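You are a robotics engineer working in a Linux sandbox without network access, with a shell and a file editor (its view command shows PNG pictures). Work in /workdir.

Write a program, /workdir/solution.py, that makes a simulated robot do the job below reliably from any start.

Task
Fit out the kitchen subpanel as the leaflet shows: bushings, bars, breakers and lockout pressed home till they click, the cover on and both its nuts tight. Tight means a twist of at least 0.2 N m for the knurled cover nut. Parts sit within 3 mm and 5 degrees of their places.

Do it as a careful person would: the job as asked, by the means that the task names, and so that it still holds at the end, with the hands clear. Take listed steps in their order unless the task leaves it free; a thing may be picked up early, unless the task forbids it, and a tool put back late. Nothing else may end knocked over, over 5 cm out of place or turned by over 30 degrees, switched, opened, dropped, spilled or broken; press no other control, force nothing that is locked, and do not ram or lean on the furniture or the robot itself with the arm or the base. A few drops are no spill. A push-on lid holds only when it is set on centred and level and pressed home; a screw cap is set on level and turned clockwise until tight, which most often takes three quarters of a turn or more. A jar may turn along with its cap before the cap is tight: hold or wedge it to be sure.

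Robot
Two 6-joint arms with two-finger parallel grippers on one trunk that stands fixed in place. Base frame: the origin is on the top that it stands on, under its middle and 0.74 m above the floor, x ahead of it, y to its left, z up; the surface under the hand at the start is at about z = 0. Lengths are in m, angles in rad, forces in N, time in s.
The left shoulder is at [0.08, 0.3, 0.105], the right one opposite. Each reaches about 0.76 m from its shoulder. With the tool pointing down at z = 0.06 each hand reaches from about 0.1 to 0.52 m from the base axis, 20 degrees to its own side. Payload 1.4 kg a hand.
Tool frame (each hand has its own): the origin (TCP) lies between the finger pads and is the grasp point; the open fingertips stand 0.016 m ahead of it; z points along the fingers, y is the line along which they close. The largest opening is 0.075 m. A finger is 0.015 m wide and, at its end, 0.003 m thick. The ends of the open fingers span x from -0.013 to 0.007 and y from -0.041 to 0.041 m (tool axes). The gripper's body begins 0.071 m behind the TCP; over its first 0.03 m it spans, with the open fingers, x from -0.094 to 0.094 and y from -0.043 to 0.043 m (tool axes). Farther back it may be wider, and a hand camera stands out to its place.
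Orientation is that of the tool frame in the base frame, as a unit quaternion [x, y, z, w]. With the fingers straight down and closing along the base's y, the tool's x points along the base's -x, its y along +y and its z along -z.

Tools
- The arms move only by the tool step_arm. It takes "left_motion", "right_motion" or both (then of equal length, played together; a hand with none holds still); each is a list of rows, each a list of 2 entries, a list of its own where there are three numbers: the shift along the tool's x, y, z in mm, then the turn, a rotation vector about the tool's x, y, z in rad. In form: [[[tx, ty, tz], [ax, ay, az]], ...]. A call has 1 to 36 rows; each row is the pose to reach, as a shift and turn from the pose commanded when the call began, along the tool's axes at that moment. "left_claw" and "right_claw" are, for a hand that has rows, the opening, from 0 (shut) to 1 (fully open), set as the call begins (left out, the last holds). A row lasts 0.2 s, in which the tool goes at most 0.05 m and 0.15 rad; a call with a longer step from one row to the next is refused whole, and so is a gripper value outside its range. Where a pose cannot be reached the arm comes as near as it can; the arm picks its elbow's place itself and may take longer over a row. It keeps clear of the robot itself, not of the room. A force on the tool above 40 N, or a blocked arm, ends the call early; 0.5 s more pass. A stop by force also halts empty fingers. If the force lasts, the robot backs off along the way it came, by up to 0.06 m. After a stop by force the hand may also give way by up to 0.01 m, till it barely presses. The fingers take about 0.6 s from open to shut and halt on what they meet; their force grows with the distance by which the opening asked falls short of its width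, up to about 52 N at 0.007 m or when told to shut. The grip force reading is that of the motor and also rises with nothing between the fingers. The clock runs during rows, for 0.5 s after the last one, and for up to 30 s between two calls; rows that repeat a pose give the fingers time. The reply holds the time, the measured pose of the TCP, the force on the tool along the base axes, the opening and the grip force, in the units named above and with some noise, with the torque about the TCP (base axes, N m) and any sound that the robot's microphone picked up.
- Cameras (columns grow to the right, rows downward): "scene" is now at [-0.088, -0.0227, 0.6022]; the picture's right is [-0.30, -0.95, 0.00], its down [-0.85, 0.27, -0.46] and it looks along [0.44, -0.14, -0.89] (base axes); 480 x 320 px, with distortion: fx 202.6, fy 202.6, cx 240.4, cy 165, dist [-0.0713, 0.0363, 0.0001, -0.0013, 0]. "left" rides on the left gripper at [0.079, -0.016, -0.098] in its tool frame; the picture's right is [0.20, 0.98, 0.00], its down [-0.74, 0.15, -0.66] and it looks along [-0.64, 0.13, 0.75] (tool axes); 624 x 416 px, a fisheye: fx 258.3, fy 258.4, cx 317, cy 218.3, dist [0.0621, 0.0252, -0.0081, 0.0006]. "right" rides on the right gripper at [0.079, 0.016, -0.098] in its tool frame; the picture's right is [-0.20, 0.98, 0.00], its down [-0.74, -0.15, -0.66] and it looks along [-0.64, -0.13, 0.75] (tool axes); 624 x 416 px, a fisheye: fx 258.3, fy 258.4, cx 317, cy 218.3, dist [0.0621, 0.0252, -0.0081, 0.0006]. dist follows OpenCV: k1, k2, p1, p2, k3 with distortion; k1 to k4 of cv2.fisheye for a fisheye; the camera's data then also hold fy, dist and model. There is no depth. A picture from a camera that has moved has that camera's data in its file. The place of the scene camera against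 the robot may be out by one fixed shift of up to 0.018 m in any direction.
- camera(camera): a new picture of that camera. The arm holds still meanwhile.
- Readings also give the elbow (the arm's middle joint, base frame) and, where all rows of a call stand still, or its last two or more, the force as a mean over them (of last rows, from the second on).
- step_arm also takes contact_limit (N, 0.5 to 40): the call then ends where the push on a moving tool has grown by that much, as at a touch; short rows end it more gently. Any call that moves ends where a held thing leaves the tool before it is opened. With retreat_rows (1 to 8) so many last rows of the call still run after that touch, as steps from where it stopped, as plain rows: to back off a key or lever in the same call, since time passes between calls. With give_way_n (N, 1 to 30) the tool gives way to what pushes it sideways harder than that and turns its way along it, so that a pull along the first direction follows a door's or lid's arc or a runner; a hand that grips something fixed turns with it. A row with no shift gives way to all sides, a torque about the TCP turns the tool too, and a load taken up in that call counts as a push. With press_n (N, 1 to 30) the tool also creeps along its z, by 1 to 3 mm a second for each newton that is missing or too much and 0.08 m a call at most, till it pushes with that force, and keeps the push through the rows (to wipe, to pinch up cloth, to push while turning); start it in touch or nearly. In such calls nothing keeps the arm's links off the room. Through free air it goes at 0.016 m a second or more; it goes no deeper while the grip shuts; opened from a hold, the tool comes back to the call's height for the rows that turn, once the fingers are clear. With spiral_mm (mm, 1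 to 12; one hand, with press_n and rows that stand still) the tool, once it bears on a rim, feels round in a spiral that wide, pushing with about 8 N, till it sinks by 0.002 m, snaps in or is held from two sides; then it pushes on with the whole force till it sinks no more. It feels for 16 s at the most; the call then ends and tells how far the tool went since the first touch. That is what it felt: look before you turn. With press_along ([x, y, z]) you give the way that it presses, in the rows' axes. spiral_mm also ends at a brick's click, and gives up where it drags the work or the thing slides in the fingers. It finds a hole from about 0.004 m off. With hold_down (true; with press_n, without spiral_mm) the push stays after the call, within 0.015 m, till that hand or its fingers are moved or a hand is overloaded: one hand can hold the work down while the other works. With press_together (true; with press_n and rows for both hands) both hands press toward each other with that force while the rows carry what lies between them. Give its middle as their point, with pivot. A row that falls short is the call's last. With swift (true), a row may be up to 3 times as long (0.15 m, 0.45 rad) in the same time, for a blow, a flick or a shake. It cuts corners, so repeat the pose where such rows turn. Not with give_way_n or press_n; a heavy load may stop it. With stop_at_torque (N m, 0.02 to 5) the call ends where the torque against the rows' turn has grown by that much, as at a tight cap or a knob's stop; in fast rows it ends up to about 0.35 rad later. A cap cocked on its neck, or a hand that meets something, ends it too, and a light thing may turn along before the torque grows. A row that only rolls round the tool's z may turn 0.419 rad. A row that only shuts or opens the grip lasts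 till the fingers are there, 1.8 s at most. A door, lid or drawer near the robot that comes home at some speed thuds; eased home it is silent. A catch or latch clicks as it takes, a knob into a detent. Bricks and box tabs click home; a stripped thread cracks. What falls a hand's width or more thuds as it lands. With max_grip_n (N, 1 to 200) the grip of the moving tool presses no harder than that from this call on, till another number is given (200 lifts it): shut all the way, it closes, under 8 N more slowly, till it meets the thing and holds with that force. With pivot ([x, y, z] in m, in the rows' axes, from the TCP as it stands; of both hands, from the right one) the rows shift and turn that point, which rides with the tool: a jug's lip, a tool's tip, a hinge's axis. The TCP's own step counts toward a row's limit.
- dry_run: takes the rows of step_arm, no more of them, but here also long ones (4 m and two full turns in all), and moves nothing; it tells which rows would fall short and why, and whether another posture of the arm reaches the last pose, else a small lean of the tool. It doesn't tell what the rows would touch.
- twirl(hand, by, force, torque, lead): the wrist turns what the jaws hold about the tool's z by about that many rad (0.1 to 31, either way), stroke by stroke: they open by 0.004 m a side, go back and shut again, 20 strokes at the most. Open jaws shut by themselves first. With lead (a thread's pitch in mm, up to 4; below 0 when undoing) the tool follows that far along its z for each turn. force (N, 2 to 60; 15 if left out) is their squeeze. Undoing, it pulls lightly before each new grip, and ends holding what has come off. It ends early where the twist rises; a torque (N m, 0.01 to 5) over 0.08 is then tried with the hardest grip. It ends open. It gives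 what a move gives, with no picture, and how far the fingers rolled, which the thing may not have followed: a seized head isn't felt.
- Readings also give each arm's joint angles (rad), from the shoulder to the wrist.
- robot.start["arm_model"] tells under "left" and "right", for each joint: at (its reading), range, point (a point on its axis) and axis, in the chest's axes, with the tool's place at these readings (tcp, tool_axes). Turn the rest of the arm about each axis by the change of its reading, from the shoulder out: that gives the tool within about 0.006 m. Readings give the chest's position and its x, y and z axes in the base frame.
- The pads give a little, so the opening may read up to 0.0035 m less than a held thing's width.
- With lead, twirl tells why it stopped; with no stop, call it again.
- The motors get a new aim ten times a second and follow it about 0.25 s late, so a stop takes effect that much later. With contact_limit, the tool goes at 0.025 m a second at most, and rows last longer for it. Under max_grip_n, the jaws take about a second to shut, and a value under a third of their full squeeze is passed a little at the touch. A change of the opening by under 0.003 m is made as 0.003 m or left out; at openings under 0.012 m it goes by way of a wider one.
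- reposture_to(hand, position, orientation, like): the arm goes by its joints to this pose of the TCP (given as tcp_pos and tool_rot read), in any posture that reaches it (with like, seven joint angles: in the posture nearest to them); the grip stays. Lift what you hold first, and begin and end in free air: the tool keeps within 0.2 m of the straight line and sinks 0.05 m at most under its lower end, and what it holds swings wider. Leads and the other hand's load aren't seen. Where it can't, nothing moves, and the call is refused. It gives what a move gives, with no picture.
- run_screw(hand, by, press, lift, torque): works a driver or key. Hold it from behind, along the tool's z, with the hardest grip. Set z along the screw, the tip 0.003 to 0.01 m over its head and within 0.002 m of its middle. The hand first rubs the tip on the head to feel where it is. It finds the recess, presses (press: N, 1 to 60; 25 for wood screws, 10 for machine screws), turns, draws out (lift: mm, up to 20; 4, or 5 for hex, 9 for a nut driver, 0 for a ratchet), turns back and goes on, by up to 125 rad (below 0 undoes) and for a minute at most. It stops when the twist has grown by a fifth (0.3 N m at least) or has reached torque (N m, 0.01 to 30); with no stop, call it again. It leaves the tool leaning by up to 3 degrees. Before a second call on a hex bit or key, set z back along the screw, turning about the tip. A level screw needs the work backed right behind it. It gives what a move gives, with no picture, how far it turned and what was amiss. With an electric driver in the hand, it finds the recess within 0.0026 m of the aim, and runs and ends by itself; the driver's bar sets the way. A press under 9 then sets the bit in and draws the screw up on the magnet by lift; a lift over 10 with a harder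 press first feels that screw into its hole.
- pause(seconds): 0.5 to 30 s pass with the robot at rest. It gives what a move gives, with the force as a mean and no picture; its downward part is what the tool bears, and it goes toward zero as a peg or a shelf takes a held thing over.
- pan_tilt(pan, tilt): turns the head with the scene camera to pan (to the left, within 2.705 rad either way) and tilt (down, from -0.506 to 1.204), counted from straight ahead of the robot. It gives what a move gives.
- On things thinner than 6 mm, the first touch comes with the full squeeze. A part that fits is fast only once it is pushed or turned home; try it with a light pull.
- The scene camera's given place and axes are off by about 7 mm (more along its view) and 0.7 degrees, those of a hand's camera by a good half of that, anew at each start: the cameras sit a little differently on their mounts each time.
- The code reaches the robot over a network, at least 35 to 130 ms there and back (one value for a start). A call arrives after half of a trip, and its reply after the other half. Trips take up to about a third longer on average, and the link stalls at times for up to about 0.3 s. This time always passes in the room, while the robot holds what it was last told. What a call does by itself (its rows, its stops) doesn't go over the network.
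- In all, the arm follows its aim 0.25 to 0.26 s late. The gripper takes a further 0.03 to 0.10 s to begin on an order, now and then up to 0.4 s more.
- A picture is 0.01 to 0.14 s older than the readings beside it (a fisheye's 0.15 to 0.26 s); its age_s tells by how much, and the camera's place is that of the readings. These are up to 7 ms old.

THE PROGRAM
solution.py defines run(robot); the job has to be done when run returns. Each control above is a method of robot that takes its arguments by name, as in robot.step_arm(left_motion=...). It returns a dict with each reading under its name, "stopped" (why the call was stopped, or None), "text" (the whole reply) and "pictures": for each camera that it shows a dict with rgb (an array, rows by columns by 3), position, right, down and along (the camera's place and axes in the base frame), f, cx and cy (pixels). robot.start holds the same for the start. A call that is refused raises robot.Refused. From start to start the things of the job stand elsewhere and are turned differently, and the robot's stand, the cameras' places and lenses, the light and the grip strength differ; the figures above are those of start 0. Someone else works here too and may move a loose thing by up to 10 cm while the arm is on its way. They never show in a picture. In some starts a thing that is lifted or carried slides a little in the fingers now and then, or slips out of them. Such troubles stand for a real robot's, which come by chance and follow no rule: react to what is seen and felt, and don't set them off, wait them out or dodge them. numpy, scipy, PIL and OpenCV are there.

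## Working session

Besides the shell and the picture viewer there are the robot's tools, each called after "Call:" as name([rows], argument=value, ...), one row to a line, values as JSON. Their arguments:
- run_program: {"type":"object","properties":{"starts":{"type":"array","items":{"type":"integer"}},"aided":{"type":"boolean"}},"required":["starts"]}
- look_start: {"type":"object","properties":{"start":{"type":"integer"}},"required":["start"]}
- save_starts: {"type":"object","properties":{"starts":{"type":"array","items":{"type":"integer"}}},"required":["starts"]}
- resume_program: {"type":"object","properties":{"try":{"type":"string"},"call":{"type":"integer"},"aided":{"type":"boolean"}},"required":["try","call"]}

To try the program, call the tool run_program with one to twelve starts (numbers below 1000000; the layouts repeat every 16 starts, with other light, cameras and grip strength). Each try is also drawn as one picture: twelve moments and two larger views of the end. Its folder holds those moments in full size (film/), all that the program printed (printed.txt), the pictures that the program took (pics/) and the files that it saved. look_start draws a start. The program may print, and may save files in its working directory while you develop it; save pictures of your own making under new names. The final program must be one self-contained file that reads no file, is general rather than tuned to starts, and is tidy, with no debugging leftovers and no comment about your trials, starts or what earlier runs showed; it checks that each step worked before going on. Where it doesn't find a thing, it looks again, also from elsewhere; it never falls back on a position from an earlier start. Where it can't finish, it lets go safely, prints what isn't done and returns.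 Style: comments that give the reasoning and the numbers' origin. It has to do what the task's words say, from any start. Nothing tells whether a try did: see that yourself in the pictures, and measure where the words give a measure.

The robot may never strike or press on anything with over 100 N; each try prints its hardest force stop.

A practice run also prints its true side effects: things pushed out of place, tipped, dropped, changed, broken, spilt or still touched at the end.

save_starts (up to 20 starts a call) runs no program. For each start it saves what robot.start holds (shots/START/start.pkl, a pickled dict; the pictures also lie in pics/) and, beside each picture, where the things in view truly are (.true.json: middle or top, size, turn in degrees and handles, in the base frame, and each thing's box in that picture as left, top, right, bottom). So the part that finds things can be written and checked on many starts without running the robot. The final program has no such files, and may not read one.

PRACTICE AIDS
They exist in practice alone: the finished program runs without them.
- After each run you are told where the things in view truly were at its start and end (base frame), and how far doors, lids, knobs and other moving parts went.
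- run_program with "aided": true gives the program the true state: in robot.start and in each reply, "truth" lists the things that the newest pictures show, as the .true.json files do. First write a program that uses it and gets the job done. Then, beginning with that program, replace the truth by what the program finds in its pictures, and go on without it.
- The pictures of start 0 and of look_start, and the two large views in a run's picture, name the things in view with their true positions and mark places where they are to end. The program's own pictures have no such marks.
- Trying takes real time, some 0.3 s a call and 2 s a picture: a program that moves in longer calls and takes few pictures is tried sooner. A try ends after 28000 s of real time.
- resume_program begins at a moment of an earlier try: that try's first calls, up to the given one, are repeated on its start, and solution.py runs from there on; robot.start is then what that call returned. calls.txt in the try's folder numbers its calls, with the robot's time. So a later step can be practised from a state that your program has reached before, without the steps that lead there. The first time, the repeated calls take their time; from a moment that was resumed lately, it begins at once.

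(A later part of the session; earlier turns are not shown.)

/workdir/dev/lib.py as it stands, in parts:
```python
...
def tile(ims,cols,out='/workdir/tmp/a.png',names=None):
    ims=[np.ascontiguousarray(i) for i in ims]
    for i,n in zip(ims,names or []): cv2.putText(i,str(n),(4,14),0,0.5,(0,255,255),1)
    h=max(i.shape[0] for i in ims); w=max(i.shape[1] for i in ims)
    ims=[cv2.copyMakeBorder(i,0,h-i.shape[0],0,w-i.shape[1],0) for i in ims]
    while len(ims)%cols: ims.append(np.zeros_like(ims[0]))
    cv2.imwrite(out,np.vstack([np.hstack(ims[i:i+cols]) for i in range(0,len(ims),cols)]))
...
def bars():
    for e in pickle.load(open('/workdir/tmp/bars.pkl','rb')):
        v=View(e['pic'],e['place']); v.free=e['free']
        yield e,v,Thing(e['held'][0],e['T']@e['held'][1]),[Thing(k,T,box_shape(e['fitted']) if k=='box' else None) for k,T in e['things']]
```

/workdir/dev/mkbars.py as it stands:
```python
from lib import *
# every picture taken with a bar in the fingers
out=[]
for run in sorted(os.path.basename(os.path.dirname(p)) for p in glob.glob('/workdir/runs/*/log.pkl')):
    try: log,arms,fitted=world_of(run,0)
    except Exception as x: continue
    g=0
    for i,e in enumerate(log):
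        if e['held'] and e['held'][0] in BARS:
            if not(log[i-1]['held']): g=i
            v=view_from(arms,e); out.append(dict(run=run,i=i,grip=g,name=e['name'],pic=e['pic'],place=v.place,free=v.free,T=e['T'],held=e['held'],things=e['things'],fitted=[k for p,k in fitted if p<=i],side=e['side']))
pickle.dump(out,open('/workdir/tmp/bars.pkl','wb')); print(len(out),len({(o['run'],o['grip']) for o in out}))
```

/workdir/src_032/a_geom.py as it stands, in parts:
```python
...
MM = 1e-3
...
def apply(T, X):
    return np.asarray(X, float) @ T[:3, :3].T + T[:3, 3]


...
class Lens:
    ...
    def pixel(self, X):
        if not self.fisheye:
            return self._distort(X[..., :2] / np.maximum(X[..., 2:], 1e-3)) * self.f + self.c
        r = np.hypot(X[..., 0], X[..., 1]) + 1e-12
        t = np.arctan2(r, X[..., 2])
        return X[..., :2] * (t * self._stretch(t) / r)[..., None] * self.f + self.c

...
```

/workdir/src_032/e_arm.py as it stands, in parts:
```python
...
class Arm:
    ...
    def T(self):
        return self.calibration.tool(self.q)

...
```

```bash
cd /workdir/dev; for s in 237 241; do awk '/===== 5 ground/{f=1} f' ../runs/037_start$s/dev.txt | grep -v "note \|ckpt\|survey\| held \|  box 0" | tail -n +8 | cut -c1-130 | head -24; echo; done; grep -h "rail no\|GAVE" ../runs/037_start*/dev.txt | cut -c1-150
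```

```text
[219s p30 m84]   set down at [ 0.2  -0.02  0.  ] up [0. 0. 1.] 0.42 [-0.96  1.09 -1.37  0.17 -0.16  0.93]
[234s p31 m89]   down [-1.9 -1.6  0.2 -0.2  0.5 -0.1] [-1.3  3.9  0.2]
[247s p33 m93]   pick right ground 76 [-4.1  2.3 -0.4 -0.   0.   0.7] z -0.2 cost 0.32 lean 0.0 0.0 play 8.0 0
[249s p34 m94]   pick right ground 21 [ 0.2 -0.3  0.1  0.  -0.  -0.3] z -0.1 cost 0.32 lean 0.0 0.0 play 8.0 0
[260s p34 m102]   bench 0.2 [0.  0.6 0.9]
[262s p34 m104]   at grasp [ 0.2  0.3 -0.9] [ 0.5 -0.1 -2.6]
[264s p34 m105]   gripped 9.0 10.4 [0.7 0.7 0.8] [ 1.4  1.  -0.8]
[264s p35 m105]     hold 0.68 87 [ 0.4 -0.4  0.2  0.  -0.6 -0.1]
[271s p36 m107] rail 0.045 0.04
[273s p37 m108] rail 0.055 0.028
[275s p38 m109] rail 0.075 0.04
[279s p39 m110]   align ground 14 [ 1.7  0.8  2.2 -0.1 -0.7  0.1]
[285s p40 m115]     SLID 1.6 [ 1.4 -2.1  2.7]
[285s p40 m115]   by box [ 0.5 -2.3  5.6 -2.9 -0.3  0.5]
[285s p40 m115]   lowered (0, 0) [ 0.4 -3.   5.6 -2.9 -0.2  0.3] [-1.5  0.2  2. ]
[292s p42 m121]     SLID 1.4 [ 1.3 -2.2  1.4]
[292s p42 m121]   by box [ 0.4  2.9  6.5  1.4 -0.4  0. ]
[292s p42 m121]   lowered (-0.0, 2.5) [ 0.3  2.6  6.6  1.4 -0.3 -0.1] [-0.5  0.   0.8]
[303s p44 m130]     SLID 1.9 [ 1.6 -2.6  3.8]
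[303s p44 m130]   by box [ 0.4 -2.5  5.6 -2.3 -0.6  0.3]
[303s p44 m130]   lowered (0.0, -3.5) [ 0.4 -3.4  5.7 -2.4 -0.4  0.1] [0.1 0.6 2.5]
[313s p46 m139]     SLID 2.2 [ 1.8 -3.6  4. ]
[313s p46 m139]   by box [ 0.3 -2.5  6.8 -0.6 -0.5  0.5]
[313s p46 m139]   lowered (0.0, -1.0) [ 0.4 -2.9  6.9 -0.8 -0.3  0.3] [-2.3  0.2  3.9]

[159s p26 m65]   set down at [0.2 0.  0. ] up [0. 0. 1.] 0.44 [-1.12  1.32 -1.65  0.4   0.26  1.11]
[174s p27 m70]   down [ 1.4  1.6 -1.4 -0.1  0.3 -0.3] [-2.   2.7 -0.1]
[187s p29 m74]   pick right ground 77 [ 2.8  1.7  2.2 -0.   0.  -0.1] z 0.8 cost 0.33 lean 0.0 0.0 play 8.0 0
[189s p30 m75]   pick right ground 21 [ 0.3  0.5  0.6  0.  -0.   0. ] z 1.4 cost 0.33 lean 0.0 0.0 play 8.0 0
[198s p30 m81]   bench 0.5 [-2.  -2.6 -0.4]
[200s p30 m83]   at grasp [ 0.1  0.6 -0.2] [ 0.5 -0.3 -0.9]
[201s p30 m84]   gripped 9.0 10.4 [0.6 0.1 0.2] [2.3 2.7 0. ]
[201s p31 m84]     hold 0.74 83 [ 0.1 -0.3  0.2 -0.  -0.3  0.2]
[209s p32 m86] rail 0.045 0.04
[210s p33 m87] rail 0.055 0.028
[212s p34 m88] rail 0.075 0.04
[216s p35 m89]   align ground 14 [-0.4 -0.6  3.2  0.8 -0.3 -0. ]
[223s p36 m96]     SLID 2.1 [0.4 1.5 4.7]
[223s p36 m96]   by box [-0.8  2.2  2.7  4.7  0.4  1. ]
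[223s p36 m96]   lowered (0, 0) [-1.   1.9  3.3  4.8  0.3  0.9] [-1.7 -1.4  2.3]
[233s p38 m105]     SLID 1.9 [ 0.4 -0.4  2.6]
[233s p38 m105]   by box [-0.  -2.9  5.1 -2.5  0.3  0.6]
[233s p38 m105]   lowered (0.0, 2.5) [-0.4 -2.5  6.  -2.3  0.2  0.5] [-3.   0.5  1.2]
[241s p40 m111]     SLID 2.8 [ 0.9 -1.6  4.4]
[241s p40 m111]   by box [-0.5  1.8  5.4  2.3  0.1 -0.1]
[241s p40 m111]   lowered (0.0, 0.0) [-0.8  1.7  6.1  2.4 -0.1 -0.1] [2.3 1.  5.2]
[247s p42 m117]     SLID 2.4 [ 0.7 -1.7  2.2]
[247s p42 m117]   by box [-0.5 -2.7  6.5 -2.4  0.3  0.1]
[247s p42 m117]   lowered (0.0, 2.5) [-1.  -2.7  7.2 -2.2  0.2  0.2] [ 0.2 -0.5  1.4]

[106s p19 m23] GAVE UP the neutral isn't where it was
[372s p61 m192] GAVE UP the ground doesn't go in
[304s p57 m172] GAVE UP the ground doesn't go in
```

```bash
cd /workdir/dev; python mkbars.py; cat > t107.py <<'E'
from lib import *
ims=[]; names=[]; half,sc=62,1.7
for e,v,t,others in bars():
    if e['name']!='rail' or t.kind!=sys.argv[1]: continue
    s=np.sign((v.place[:3,3]-t.middle)@t.T[:3,1]); u=v.pixel(apply(t.T,(0,s*0.035,0.008))[None])[0]
    im=cv2.getRectSubPix(v.rgb[...,::-1].copy(),(2*half-20,2*half),(float(u[0]),float(u[1]))); im=cv2.resize(im,None,fx=sc,fy=sc,interpolation=cv2.INTER_CUBIC); im=np.clip((np.maximum(im,0)/255.)**0.9*300,0,255).astype(np.uint8)
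    for p in v.pixel(apply(t.T,[(x*MM,s*0.04,0) for x in (-9,9)])): cv2.circle(im,tuple(((p-u+(half-10,half))*sc-0.5).round().astype(int)),1,(0,255,255),-1)
    ims.append(im[::-1,::-1]); names.append('%s/%d'%(e['run'][-3:],e['i']))
tile(ims,9,names=names)
E
python t107.py neutral; cp ../tmp/a.png ../tmp/b.png; python t107.py ground; python - <<'E'
import cv2,numpy as np
a,b=cv2.imread('/workdir/tmp/b.png'),cv2.imread('/workdir/tmp/a.png'); cv2.imwrite('/workdir/tmp/a.png',np.vstack([a,b]))
E
```

```text
437 96
```

View /workdir/tmp/a.png

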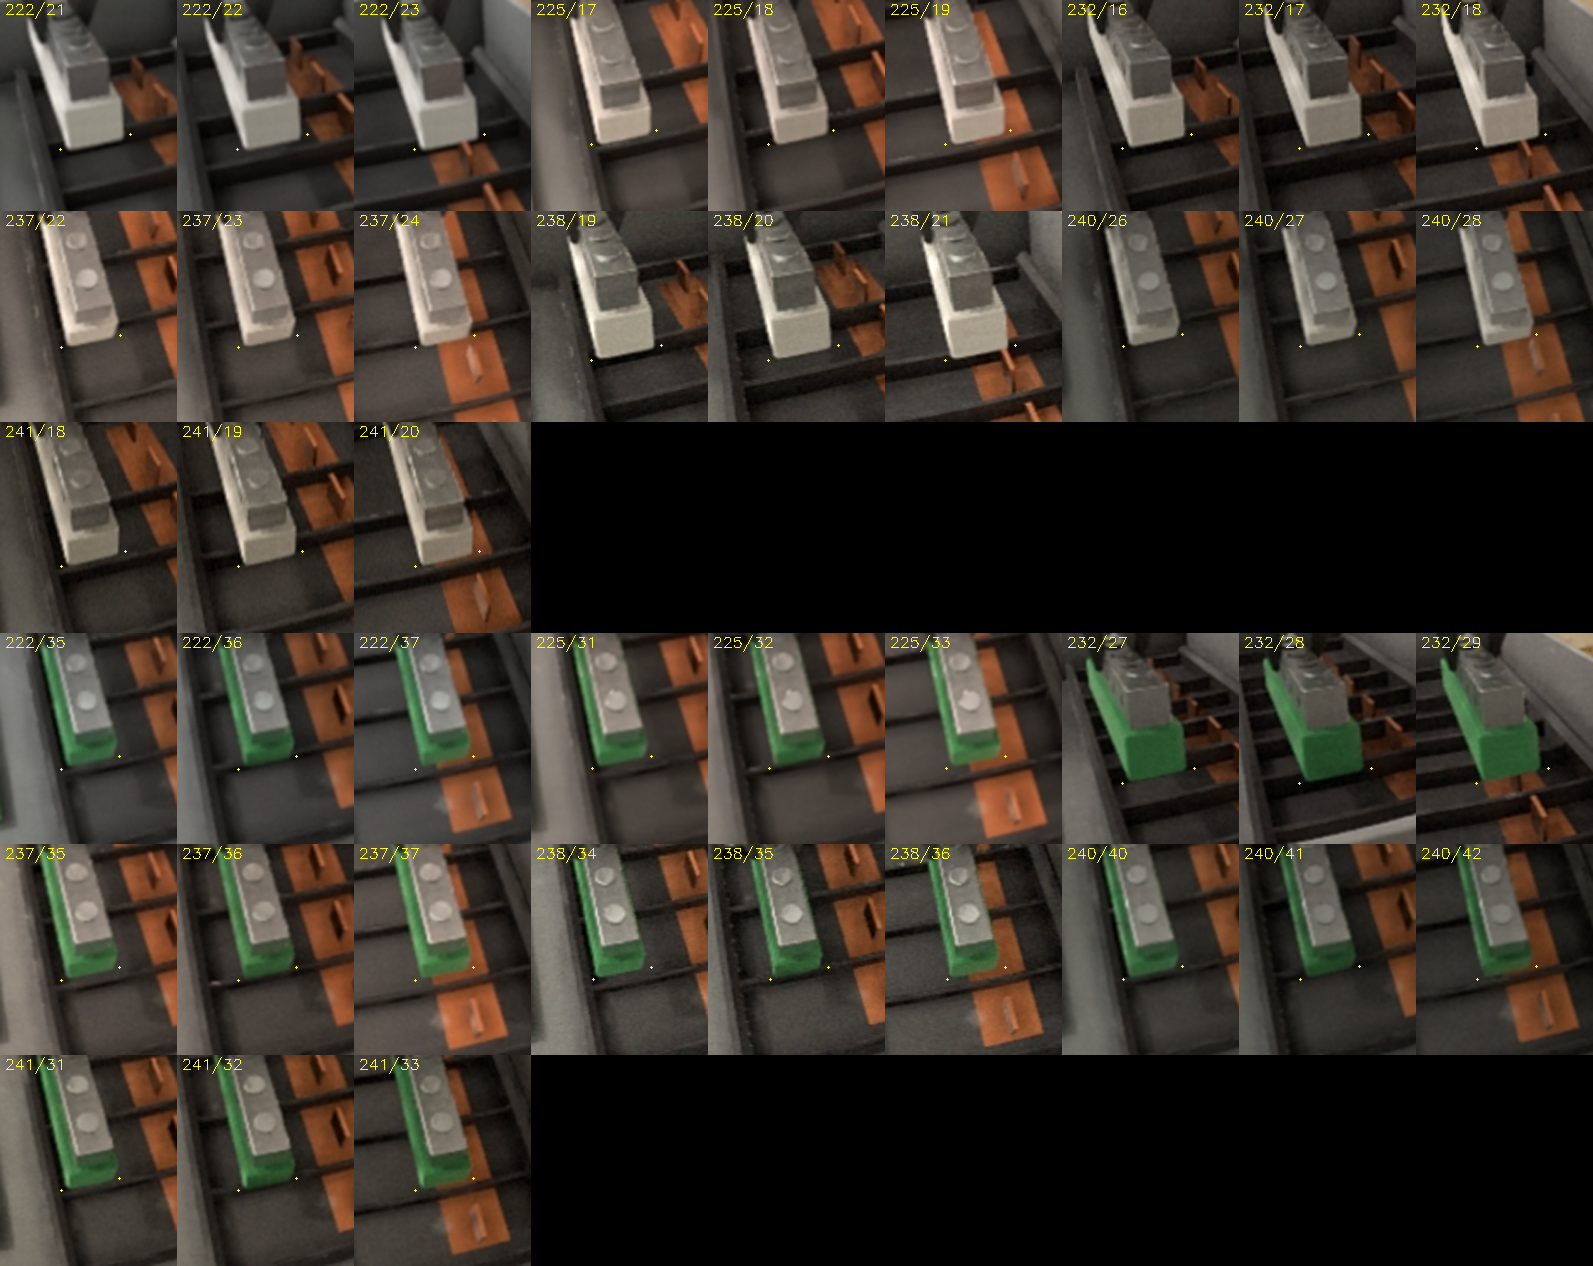

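```bash
cd /workdir; wc -l src/*.py; ls dev | tr '\n' ' '
```

```text
   163 src/a_geom.py
   199 src/b_shapes.py
   212 src/c_vision.py
   329 src/c_vision2.py
   216 src/d_body.py
   213 src/e_arm.py
   123 src/f_route.py
   129 src/g_grasp.py
    86 src/g_tipped.py
   105 src/h_world.py
   138 src/i_job.py
   653 src/j_job.py
  2566 total
ba.py ba2.py base0.py base1.py build.sh cam.py devlog.py e1.py e10.py e11.py e12.py e13.py e14.py e15.py e2.py e3.py e4.py e5.py e6.py e7.py e8.py e9.py ed.py exp.sh final.sh fitfinger.py fitgeo.py fitgeo2.py geo.py header.txt kin.py lib.py low.py mk3.py mkbars.py mkck.py mklay.py mkset.py mkset2.py mv.py res.sh sfm.py shapes_dev.py show.py sum.py sum.sh t1.py t10.py t100.py t101.py t102.py t103.py t104.py t105.py t106.py t107.py t11.py t12.py t13.py t14.py t15.py t16.py t17.py t18.py t19.py t2.py t20.py t21.py t22.py t23.py t24.py t25.py t26.py t3.py t30.py t31.py t32.py t33.py t34.py t35.py t36.py t37.py t38.py t39.py t4.py t40.py t41.py t42.py t43.py t44.py t45.py t46.py t47.py t5.py t50.py t51.py t52.py t53.py t54.py t55.py t56.py t57.py t58.py t59.py t6.py t60.py t61.py t62.py t63.py t64.py t65.py t66.py t67.py t68.py t69.py t7.py t70.py t71.py t72.py t73.py t74.py t75.py t76.py t77.py t78.py t79.py t8.py t80.py t81.py t82.py t83.py t84.py t85.py t86.py t87.py t88.py t89.py t9.py t90.py t90s.py t91.py t92.py t93.py t94.py t95.py t96.py t97.py t98.py t99.py tile.py 
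```

```bash
cd /workdir; sed -n 1,420p src/j_job.py
```

```text
# ----------------------------------------------------------------------------
# Taking and setting down.
# ----------------------------------------------------------------------------

PADS = pose(UP * 12 * MM)  # where the pads bear on a part, in tool axes
GRIPPED = np.r_[np.array([1.5, 0.7, 0.7]) * MM, np.array([0.5, 0.5, 0.7]) * DEG]  # sigmas of a part's pose as it is gripped
SLIP = np.r_[np.array([0.9, 0.4, 3.5]) * MM, np.array([0.7, 3.5, 0.7]) * DEG]     # and of a slide, about PADS
CARRY = CRUISE - 15 * MM   # a part's foot at this height is above the breakers that stand about
# To rake a part in, the hand lies on its side, which keeps the camera off the bench.  Each way to hold it has a
# cost, the hand's yaw and the lean's direction against the way back, the lean (rad), and the opening that lifts
# the hand's body clear while the lower finger does the work.  A finger that is askew lets a round part roll off.
RAKES = sorted((abs(askew) + abs(veer) / 2, side * np.pi / 2 + askew, veer, lean, opening)
               for side in (1, -1) for askew in (0, 0.2, -0.2, 0.4, -0.4) for veer in (0, 0.25, -0.25, 0.5, -0.5)
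               for lean, opening in ((0, 0), (0.3, 0), (0.6, 0), (0.7, 0), (0.8, 0), (0.9, 0.025), (1.0, 0.05), (1.1, FULL_OPENING)))
# The hand's pose with a fingertip just behind the part, that fingertip in tool axes, the opening and the way to go.
Rake = namedtuple("Rake", "T tip opening way cost")


def holds(arm, grip):
    return -4.5 < arm.opening / MM - grip.width < 4.0  # the pads give by up to 3.5 mm


def tips_height(T, opening):
    return apply(T, np.vstack(finger_points(opening)))[:, 2].min()


class Handler(Explorer):
    def look_aside(self, part):
        """Looks at a part in a tight spot from wherever it shows best, and keeps its pose against the box."""
        world, others = self.world, self.world.things(part)
        stations = [(arm, q) for arm in self.arms for yaw in np.arange(0, 360, 20) * DEG
                    if (q := vantage(arm, part.middle, yaw, 0.2, self.obstacles(arm))) is not None]
        if not stations:
            return
        arm, q = max(stations, key=lambda s: (1 + 0.3 * (s[0] is self.out))
                     * len(s[0].view_of(self.robot.start["pictures"][s[0].side], s[1]).outline(part, others)[0]))
        self.go(arm, q, FULL_OPENING)
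        view = arm.look()
        world.update(view)
        box = world.see_box(arm, view) if part.seen_in is view else None
        if box is not None:
            T, sight = inv(box) @ part.T, (part.middle - view.place[:3, 3]) @ box[:3, :3]
            part.by_box = T if world.in_box(part) else shifted(T, -sight * part.at(T).foot / sight[2])  # both stand on the bench
            part.T = settled(part.kind, world.box.T @ part.by_box)
            dev_print("  aside", T[:3, 3], part.by_box[:3, 3])  #DEV

    def locate(self, arm, part):
        """Looks, and tells whether the part's pose is now known in this view: by itself, or by way of the box."""
        view, before = arm.look(), part.T
        self.world.update(view)
        if part not in self.world.loose:
            raise Trouble(f"the {part.kind} isn't where it was")
        if part.seen_in is not view:
            box = None if part.by_box is None else self.world.see_box(arm, view)
            if box is None:
                dev_print("  UNSEEN", part.kind)  #DEV
                return False
            part.T = settled(part.kind, box @ part.by_box)
        if not MARKS[part.kind].period and part.T[2, 2] * before[2, 2] > 0.999:  # a round part's turn means nothing
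            part.T = pose(part.T[:3, 3], before[:3, :3])
        return True

    def hover(self, arm, part, then):
        """Chooses a grasp and looks from high above it and again from close by, since the part may
        have been moved.  Returns the grasp, and how far above it the hand is."""
        grasp, unseen = None, 0
        for _ in range(8):
            before = part.T
            if grasp is None:
                grasp, height = best_grasp(arm, part, self.obstacles(arm, part), then), None
                if grasp is None:
                    raise Trouble(f"the {part.kind} can't be gripped where it is")
            grip, T = grasp.grip, part.T @ grasp.reach
            opening, high = opening_for(grip, grip.play), max(CRUISE - part.foot - grip.low * MM, (grip.top - grip.low + 14) * MM)
            low = high if high < 55 * MM else (grip.top - grip.low + 14) * MM
            if height is None:
                try:
                    self.go(arm, above(arm, T, high), max(opening, WIDE))
                except Trouble:
                    part.shunned.append(T)
                    raise
                height = high
            else:
                arm.free_move(climb(arm, T, height, low))
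                height = low
            if not self.locate(arm, part):
                part.shunned.append(T)
                grasp, unseen = None, unseen + 1
                if unseen == 2:
                    self.look_aside(part)
                continue
            shift = twist_to(before, part.T)
            dev_print("  pick", arm.side, part.kind, round(height / MM), (shift * TW).round(1), "z", round(part.foot / MM, 1), "cost", round(grasp.cost, 2), "lean", round(np.arccos(-grasp.hold[2, 2]), 2), round(norm(twist_to(grasp.hold, grasp.reach)[3:]), 2), "play", grip.play, grip.x)  #DEV
            if norm(shift[:3]) > 15 * MM or norm(shift[3:]) > 10 * DEG \
                    or awkwardness(arm, part.T @ grasp.reach, opening, self.obstacles(arm, part), margin=0.3) == np.inf:
                grasp = None
            elif height == low:
                return grasp, height
        self.world.loose = [other for other in self.world.loose if other is not part]
        raise Trouble(f"the {part.kind} can't be made out")

    def feel_bench(self, arm, part, T, opening):
        """One picture tells a small part's distance only to some mm.  A light touch on the bench
        beside it tells its height, and with that where along the line of sight it is."""
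        drop = tips_height(T, opening) - part.foot
        if abs(part.foot) > 12 * MM or awkwardness(arm, raised(T, -drop), opening, self.obstacles(arm, part), margin=0.3) == np.inf:
            return
        arm.line(raised(T, 10 * MM - drop), pace=0.3, rest=0)
        arm.touch(4, 19 * MM)
        rise = tips_height(arm.T, opening) - part.foot
        dev_print("  bench", round(rise / MM, 1), arm.force)  #DEV
        if abs(rise) > 8.5 * MM:
            self.back_off(arm, opening)
            raise Trouble(f"the fingers don't get down beside the {part.kind}")
        sight = unit(part.middle - part.seen_in.place[:3, 3])  # the shallower it is, the less the height tells
        part.T = shifted(part.T, np.r_[sight[:2] * rise * sight[2] / max(sight[2] ** 2, 0.5), rise])

    def grip_part(self, arm, part, grasp, height):
        """From that height above the grasp, goes down and shuts the fingers.  Returns the pose aimed at."""
        grip, T = grasp.grip, part.T @ grasp.reach
        opening, start = opening_for(grip, grip.play), (grip.top - grip.low + 5) * MM
        arm.free_move(climb(arm, T, height, start), opening, rest=0)
        arm.settle(arm.calibration.tool(above(arm, T, start)), TIPS, 1.0 * MM)
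        if grip.low < 16 and part.kind != "cover" and not (grip.yaws and part.tipped):
            self.feel_bench(arm, part, T, opening)
        T = raised(part.T @ grasp.reach, 6 * MM * grip.rests)
        arm.line(T, pace=0.3, rest=0)
        arm.settle(T, TIPS, 0.8 * MM)
        if grip.rests:
            arm.touch(4, 12 * MM)
        dev_print("  at grasp", (arm.T[:3, 3] - (part.T @ grasp.reach)[:3, 3]).round(4) * 1000, arm.force)  #DEV
        arm.grip(0.0, max_grip_n=200)
        dev_print("  gripped", round(arm.opening / MM, 1), grip.width, (arm.T[:3, 3] - (part.T @ grasp.reach)[:3, 3]).round(4) * 1000, arm.force)  #DEV
        if not holds(arm, grip):
            self.back_off(arm, opening)
            raise Trouble(f"the fingers missed the {part.kind}")
        return T

    def pick(self, arm, part, then):
        """Grips a part and lifts it.  `then` tells for each grasp the cost of what is to follow."""
        dev_tag("pick")  #DEV
        self.last_seen = part.middle
        try:
            grasp, height = self.hover(arm, part, then)
            T = self.grip_part(arm, part, grasp, height)
        except Trouble:
            part.shunned.append(arm.T)
            raise
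        self.world.loose.remove(part)
        # The pads centre the part between them; along them it stays where the hand came to stand.
        hold = grasp.hold if grasp.grip.rests else moved(grasp.hold, twist_to(T, arm.T) * (1, 0, 1, 0, 1, 0))
        arm.held, arm.grasp, self.last_seen = Thing(part.kind, inv(hold)), grasp, part.middle
        shown = self.note_hold(arm)
        self.draw_out(arm)
        arm.free_move(climb(arm, arm.T, 0, max(CARRY - part.foot, 20 * MM), arm.held.T[:3, 3]), rest=0)
        if not shown:
            self.note_hold(arm)

    def draw_out(self, arm):
        """The box stands on feet, and a corner of the cover may lie under it.  Then the cover is slid out before it's lifted."""
        part, things = arm.held.at(arm.T @ arm.held.T), self.obstacles(arm)
        body = np.pad(apply(raised(part.T, -part.foot), part.shape.points), ((0, 0), (0, 1)))

        def gap(shifts):
            return min(clearance(body + np.r_[shift, 0], things) for shift in shifts)

        def overhead(way):
            return gap(way + UP * h for h in (0.012, 0.03, 0.06))

        if part.kind != "cover" or overhead(0 * UP) > 5 * MM:
            return
        needed = min(4 * MM, gap([0 * UP]) - MM)
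        for length, yaw in itertools.product(np.arange(0.01, 0.13, 0.01), np.arange(0, 360, 15) * DEG):
            way = length * rot(UP * yaw)[:, 0]
            if overhead(way) > 10 * MM and gap(np.linspace(0 * way, way, 12)) > needed \
                    and awkwardness(arm, shifted(arm.T, way), arm.opening, things, 20 * MM) < np.inf:
                dev_print("  draw out", way)  #DEV
                return arm.line(shifted(arm.T, way + UP * 2 * MM), pace=0.15)

    def note_hold(self, arm):
        """Keeps how the part looks in the fingers, best while it still stands where it was seen.
        Returns whether most of it showed."""
        view, pads, part = arm.look(), arm.T @ PADS, arm.held.at(arm.T @ arm.held.T)
        fit = view.fit(part, self.world.things(), spread_for(arm.held.T, GRIPPED), (4, 3, 2, 2))
        dev_print("    hold", round(fit.share, 2), fit.count, (twist_to(pads, fit.T @ inv(part.T) @ pads) * TW).round(1))  #DEV
        if fit.share > 0.6 and fit.count >= 25:
            part.T = fit.T
        P, *looks = view.edges_on(part, self.world.things())
        arm.held.T, arm.as_gripped = inv(arm.T) @ part.T, (inv(pads) @ part.T, [apply(inv(pads) @ part.T, P)] + looks)
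        return fit.count >= 0.6 * len(view.outline(part, [])[0])

    def see_held(self, arm, view):
        """Measures how far the part has slid along the pads or turned between them since it was gripped.
        Returns whether it could be made out."""
        if not holds(arm, arm.grasp.grip):
            raise Trouble(f"the {arm.held.kind} has slipped out")
        (first, edges), pads = arm.as_gripped, arm.T @ PADS

        def outline(T):
            shown = view.shows(apply(T, edges[0]))
            return [column[shown] for column in edges]

        fit = view.adjust(arm.T @ arm.held.T @ inv(first), SLIP, outline, (2, 2))
        wide = max((view.adjust(moved(pads, np.array(guess) * SLIP), SLIP, outline, (10, 6, 4, 2, 2))
                    for guess in ((0, 0, 0, 0, 0, 0), (0, 0, 2, 0, 0, 0), (0, 0, 0, 0, 2, 0), (0, 0, 0, 0, -2, 0))), key=lambda f: f.share)
        dev_print("    held", fit.count, *(f"{f.share:.2f} {(twist_to(pads, f.T) * TW)[[0, 2, 4]].round(1)}" for f in (fit, wide)), round(arm.opening / MM, 1))  #DEV
        # By chance 0.2 of the edges find a match where they were, and 0.35 somewhere near.
        fit = wide if wide.share > max(fit.share + 0.05, 0.4) else fit
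        if fit.share < 0.3:
            return False
        # Under a pixel is the measure's own scatter.
        motion = np.linalg.norm(view.pixel(apply(fit.T, edges[0])) - view.pixel(apply(pads, edges[0])), axis=1).mean()
        arm.held.T = inv(arm.T) @ (fit.T if motion > 1.0 else pads) @ first
        if motion > 1.0: dev_print("    SLID", round(motion, 1), (twist_to(pads, fit.T) * TW)[[0, 2, 4]].round(1))  #DEV
        return True

    def back_off(self, arm, opening):
        """Lets go and rises straight up."""
        arm.held = None
        arm.grip(opening)
        arm.free_move(climb(arm, arm.T, 0, max(25 * MM, CRUISE + 5 * MM - apply(arm.T, TIPS)[2])))

    def free_spots(self, outline, near):
        """Poses on the bench, nearest to a point first, with a finger's room all round these points."""
        things = self.world.things()
        sides = [np.linspace(a, b, 2 + int((b - a) / 0.016)) for a, b in zip(outline.min(0)[:2], outline.max(0)[:2])]
        skirt = np.pad(grid(*sides), ((0, 0), (0, 2)), constant_values=0.012)
        spots = CELLS[on_bench(CELLS[:, :2] + 0.06) & on_bench(CELLS[:, :2] - 0.06)]
        feet = np.array([arm.chain.base for arm in self.arms] + [SHAPES["mast"].middle * (1, 1, 0)])  # a hand needs room by these
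        spots = [spot for spot in spots if spot[0] > 0.13 and np.linalg.norm(feet - spot, axis=1).min() > 0.18]
        for (x, y, _), yaw in itertools.product(sorted(spots, key=lambda spot: norm(spot[:2] - near[:2])), sorted(range(-150, 181, 30), key=abs)):
            if clearance(placed(T := flat(x, y, yaw * DEG), skirt), things) > 0.016:
                yield T

    def plan_setting_down(self, arm, then):
        """The held part's poses as it is let go and after that: as nearly upright as can be, and easy for the right hand."""
        kind, grasp, hold, best = arm.held.kind, arm.grasp, inv(arm.held.T), (np.inf, None, None)
        between = (self.world.box.T[:3, 3] + arm.chain.base) / 2
        options = RELEASES[kind][:1] if grasp.grip.yaws else itertools.chain(
            *(releases_for(arm, kind, T, grasp.grip) for T in (hold, grasp.hold)))
        for release in itertools.islice(options, 6):
            outline, tried = np.vstack([apply(T, arm.held.shape.points) for T in (release.T, release.rest)]), 0
            for T in self.free_spots(outline, between):
                hand, there = T @ release.T @ hold, Thing(kind, T @ release.rest)
                folded = max(0, -1.8 - arm.solve(hand)[2])  # with the elbow bent much more, the wrist meets the arm's base
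                cost = folded + awkwardness(arm, hand, opening_for(grasp.grip, 6), self.obstacles(arm), 15 * MM) if folded < 0.4 else np.inf
                if cost < best[0] and above(arm, hand, CARRY, arm.held.middle) is not None \
                        and (again := best_grasp(self.right, there, self.obstacles(self.right), ferrying if there.tipped else then, best[0] - cost)):
                    best = (cost + again.cost, T @ release.T, there.T)
                tried += best[0] < np.inf
                if best[0] < 0.45 + 1.8 * there.tipped or tried > 900:
                    break
            if best[0] < np.inf:
                dev_print("  set down at", best[1][:3, 3], "up", best[1][2, :3].round(2), round(best[0], 2), arm.solve(best[1] @ hold).round(2))  #DEV
                return best[1:]
        raise Trouble(f"there is no room to set the {kind} down")

    def set_down(self, arm, then):
        dev_tag("set down")  #DEV
        kind, grip, foot = arm.held.kind, arm.grasp.grip, arm.held.middle
        place, rest = self.plan_setting_down(arm, then)
        self.go(arm, above(arm, place @ inv(arm.held.T), CARRY, foot))
        view = arm.look()
        self.see_held(arm, view)  # however it hangs in the fingers, it is best off on the bench
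        self.world.update(view, [arm.held.at(arm.T @ arm.held.T)])
        T = place @ inv(arm.held.T)
        if clearance(placed(T, arm.hand(held=arm.held)), self.world.loose) < 3 * MM or not clears_bench(arm.hand(), raised(T, 8 * MM)):
            raise Trouble(f"something is in the {kind}'s way")
        arm.free_move(climb(arm, T, CARRY, 12 * MM, foot))
        arm.touch(4, 24 * MM)
        dev_print("  down", (twist_to(place, arm.T @ arm.held.T) * TW).round(1), arm.force)  #DEV
        arm.look()  #DEV
        part = Thing(kind, shifted(rest, (arm.T @ arm.held.T - place)[:3, 3]))
        part.facing, part.unsure = 1.0, not grip.yaws
        self.world.loose.append(part)
        if abs(T[2, 1]) > 0.4:  # a bar that leans on the lower finger sinks with it, and then slides off it
            arm.held = None
            for opening in np.linspace(arm.opening, FULL_OPENING, 5)[1:]:
                arm.grip(opening, 0.4)
                arm.look()  #DEV
            arm.line(shifted(arm.T, -np.sign(T[2, 1]) * unit(T[:3, 1] * (1, 1, 0)) * 25 * MM), pace=0.15)
            arm.look()  #DEV
        self.back_off(arm, max(arm.opening, opening_for(grip, 6)))
        return part

    def plan_rake(self, arm, part):
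        """The handiest way to draw a part to where it can be gripped, or None."""
        others, best = self.obstacles(arm, part), Rake(*[None] * 4, np.inf)
        body = np.c_[apply(part.T, part.shape.points), np.zeros(len(part.shape.points))]
        needed = min(5 * MM, clearance(body, others) - 0.3 * MM)

        @functools.lru_cache(None)
        def gripping(*way):
            grasps = (best_grasp(hand, part.at(shifted(part.T, way)), self.obstacles(hand, part), ferrying) for hand in self.arms)
            return next((grasp.cost - ferrying(grasp) for grasp in grasps if grasp), np.inf)

        for yaw in np.arange(0, 360, 15) * DEG:
            back = rot(UP * yaw)[:, 0]
            ways = [-length * back for length in (0.035, 0.06, 0.09)
                    if min(clearance(body - np.r_[length * f * back, 0], others) for f in (0.1, 0.25, 0.5, 0.75, 1)) >= needed]
            behind = part.middle + back * (((body[:, :3] - part.middle) @ back).max() + 5 * MM)
            behind[2] = body[:, 2].max() - 4 * MM
            for cost, turn, veer, lean, opening in RAKES * bool(ways):
                if cost > best.cost:
                    break
                R = hand_down(yaw + turn, lean * rot(UP * (yaw + veer))[:2, 0])
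                tip = np.array([1 * MM, -np.sign(R[2, 1]) * (opening / 2 + FINGER[0, 4]), TIP])
                T = pose(behind - R @ tip, R)
                cost, worst = cost + shunning(part, T), awkwardness(arm, T, opening, others, 10 * MM)
                for way in ways:
                    if cost + worst < best.cost:
                        worst = max(worst, *(awkwardness(arm, shifted(T, way * f), opening, others, 10 * MM) for f in (0.6, 1)))
                    if cost + worst < best.cost and (total := cost + worst + gripping(*way)) < best.cost \
                            and above(arm, T, CARRY, tip) is not None:
                        best = Rake(T, tip, opening, way, total)
        return best if best.cost < np.inf else None

    def rake(self, arm, part, plan):
        """Draws a low part that no grip gets at to where one does, under a fingertip that bears lightly on its far edge."""
        dev_tag("rake")  #DEV
        self.last_seen, (T, tip, opening, way, _) = part.middle, plan
        dev_print("  rake", arm.side, part.T[:3, 3], arm.solve(T).round(2), tip, opening, way, plan.cost)  #DEV
        part.shunned.append(T)  # till it has worked
        for height in (CARRY, 25 * MM):
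            self.go(arm, above(arm, T, height, tip), opening)
            before = part.middle
            self.locate(arm, part)
            T = shifted(T, part.middle - before)
            if awkwardness(arm, T, opening, self.obstacles(arm, part), margin=0.3) == np.inf or norm(part.middle - before) > 15 * MM:
                return
        arm.line(raised(T, 9 * MM), opening)
        arm.settle(raised(T, 9 * MM), tip)
        arm.touch(4, 18 * MM)
        dev_print("  rake on", ((apply(arm.T, tip) - apply(T, tip)) * 1000).round(1), arm.force)  #DEV
        arm.look()  #DEV
        start = arm.calibration.tool(arm.chain.solve(arm.aim) - arm.bias)
        arm.press(3, arm.rows_to(shifted(start, way), 0.12))
        dev_print("  raked", ((apply(arm.T, tip) - apply(T, tip)) * 1000).round(1), arm.force)  #DEV
        arm.look()  #DEV
        part.T, part.by_box, part.shunned = shifted(part.T, way), None, []
        self.back_off(arm, opening)
        self.world.update(arm.look())


# ----------------------------------------------------------------------------
# Doing the job.
# ----------------------------------------------------------------------------

ATTEMPTS = 8
MISHAPS = (Trouble, ValueError, IndexError, cv2.error)  # a fit on a useless picture may also fail in the numbers
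STROKE = 225 * DEG  # as far as the wrist rolls, and five of the eight flats as which a nut's knurl grips
PECKS = [(1, 0), (-1, 0), (0, 1), (0, -1), (2, 0), (-2, 0), (1, 1), (-1, -1), (1, -1), (-1, 1), (0, 0)]
THREAD = 6 * MM     # a nut that is set on its stud stands this far above the cover; a turn takes it down 1 mm


class Job(Handler):
    def cost_of_fitting(self, step):
        """For the right hand: a function from a grasp to the cost of fitting the part with it."""
        known, places = {}, same_places(step.kind, self.world.box.T @ step.seat)

        def cost(grasp):
            hold = grasp.hold if MARKS[step.kind].period else flat(0, 0, -facing(grasp.hold)) @ grasp.hold
            key = (grasp.grip, tuple(hold.round(4).ravel()))
            if key not in known:  # a pinch is only for turning a part over, and a nut is turned about the tool's z
                known[key] = np.inf if not grasp.grip.yaws or step.kind == "nut" and hold[2, 2] > -0.999 else best_place(
                    self.right, step.kind, hold, grasp.grip, places, self.obstacles(self.right), step.stops[-1])[0]
            return known[key]
        return cost

    def fetch(self, step):
        """Gets a part for this step into the right hand, by way of a nearer spot if need be."""
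        world, then = self.world, self.cost_of_fitting(step)
        ways = [(self.right, then), (self.right, ferrying), (self.left, ferrying)]
        looked = False
        for _ in range(6):
            if not world.of_kind(step.kind):
                self.seek(step.kind)
            # One that has come to lie in the box would be in the way of the others.
            parts = [part for part in world.of_kind(step.kind) if world.in_box(part)] or world.of_kind(step.kind)
            if not parts:
                raise Trouble(f"no {step.kind} is to be seen")
            plans = [(grasp.cost, part, arm, after) for part in parts for arm, after in ways
                     if (grasp := best_grasp(arm, part, self.obstacles(arm, part), after))]
            if plans:
                _, part, arm, after = min(plans, key=lambda plan: plan[0])
                self.pick(arm, part, after)
                if after is then:
                    return
                part = self.set_down(arm, then)
                if not part.tipped:
                    return self.pick(self.right, part, then)
                continue
            self.last_seen = parts[0].middle
            if not looked:  # a few mm may make the difference
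                for part in parts:
                    self.look_aside(part)
                looked = True
                continue
            rakes = [(arm, part, plan) for part in parts for arm in self.arms
                     if part.kind in LOW_PARTS and (plan := self.plan_rake(arm, part))]
            if not rakes:
                break
            self.rake(*min(rakes, key=lambda rake: rake[2].cost))
        world.loose = [part for part in world.loose if part.kind != step.kind]  # they may have been seen wrongly
        raise Trouble(f"no {step.kind} is within reach")

    def align(self, step):
        """Brings the held part to just above its seat.  One picture shows both it and the box, so
        what is left of the calibration's error drops out.  Returns where the seat seems to be."""
        arm, world = self.right, self.world
        dev_tag("align")  #DEV
        places = same_places(step.kind, world.box.T @ step.seat)
        cost, seat = best_place(arm, step.kind, inv(arm.held.T), arm.grasp.grip, places, self.obstacles(arm), step.stops[-1], 0.3)
        if cost == np.inf:
            raise Trouble(f"the {step.kind} can't be fitted as it is held")
        in_box, height = inv(world.box.T) @ seat, step.stops[0]
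        self.go(arm, above(arm, seat @ inv(arm.held.T), height, arm.held.T[:3, 3]))
        for stop in step.stops:
```

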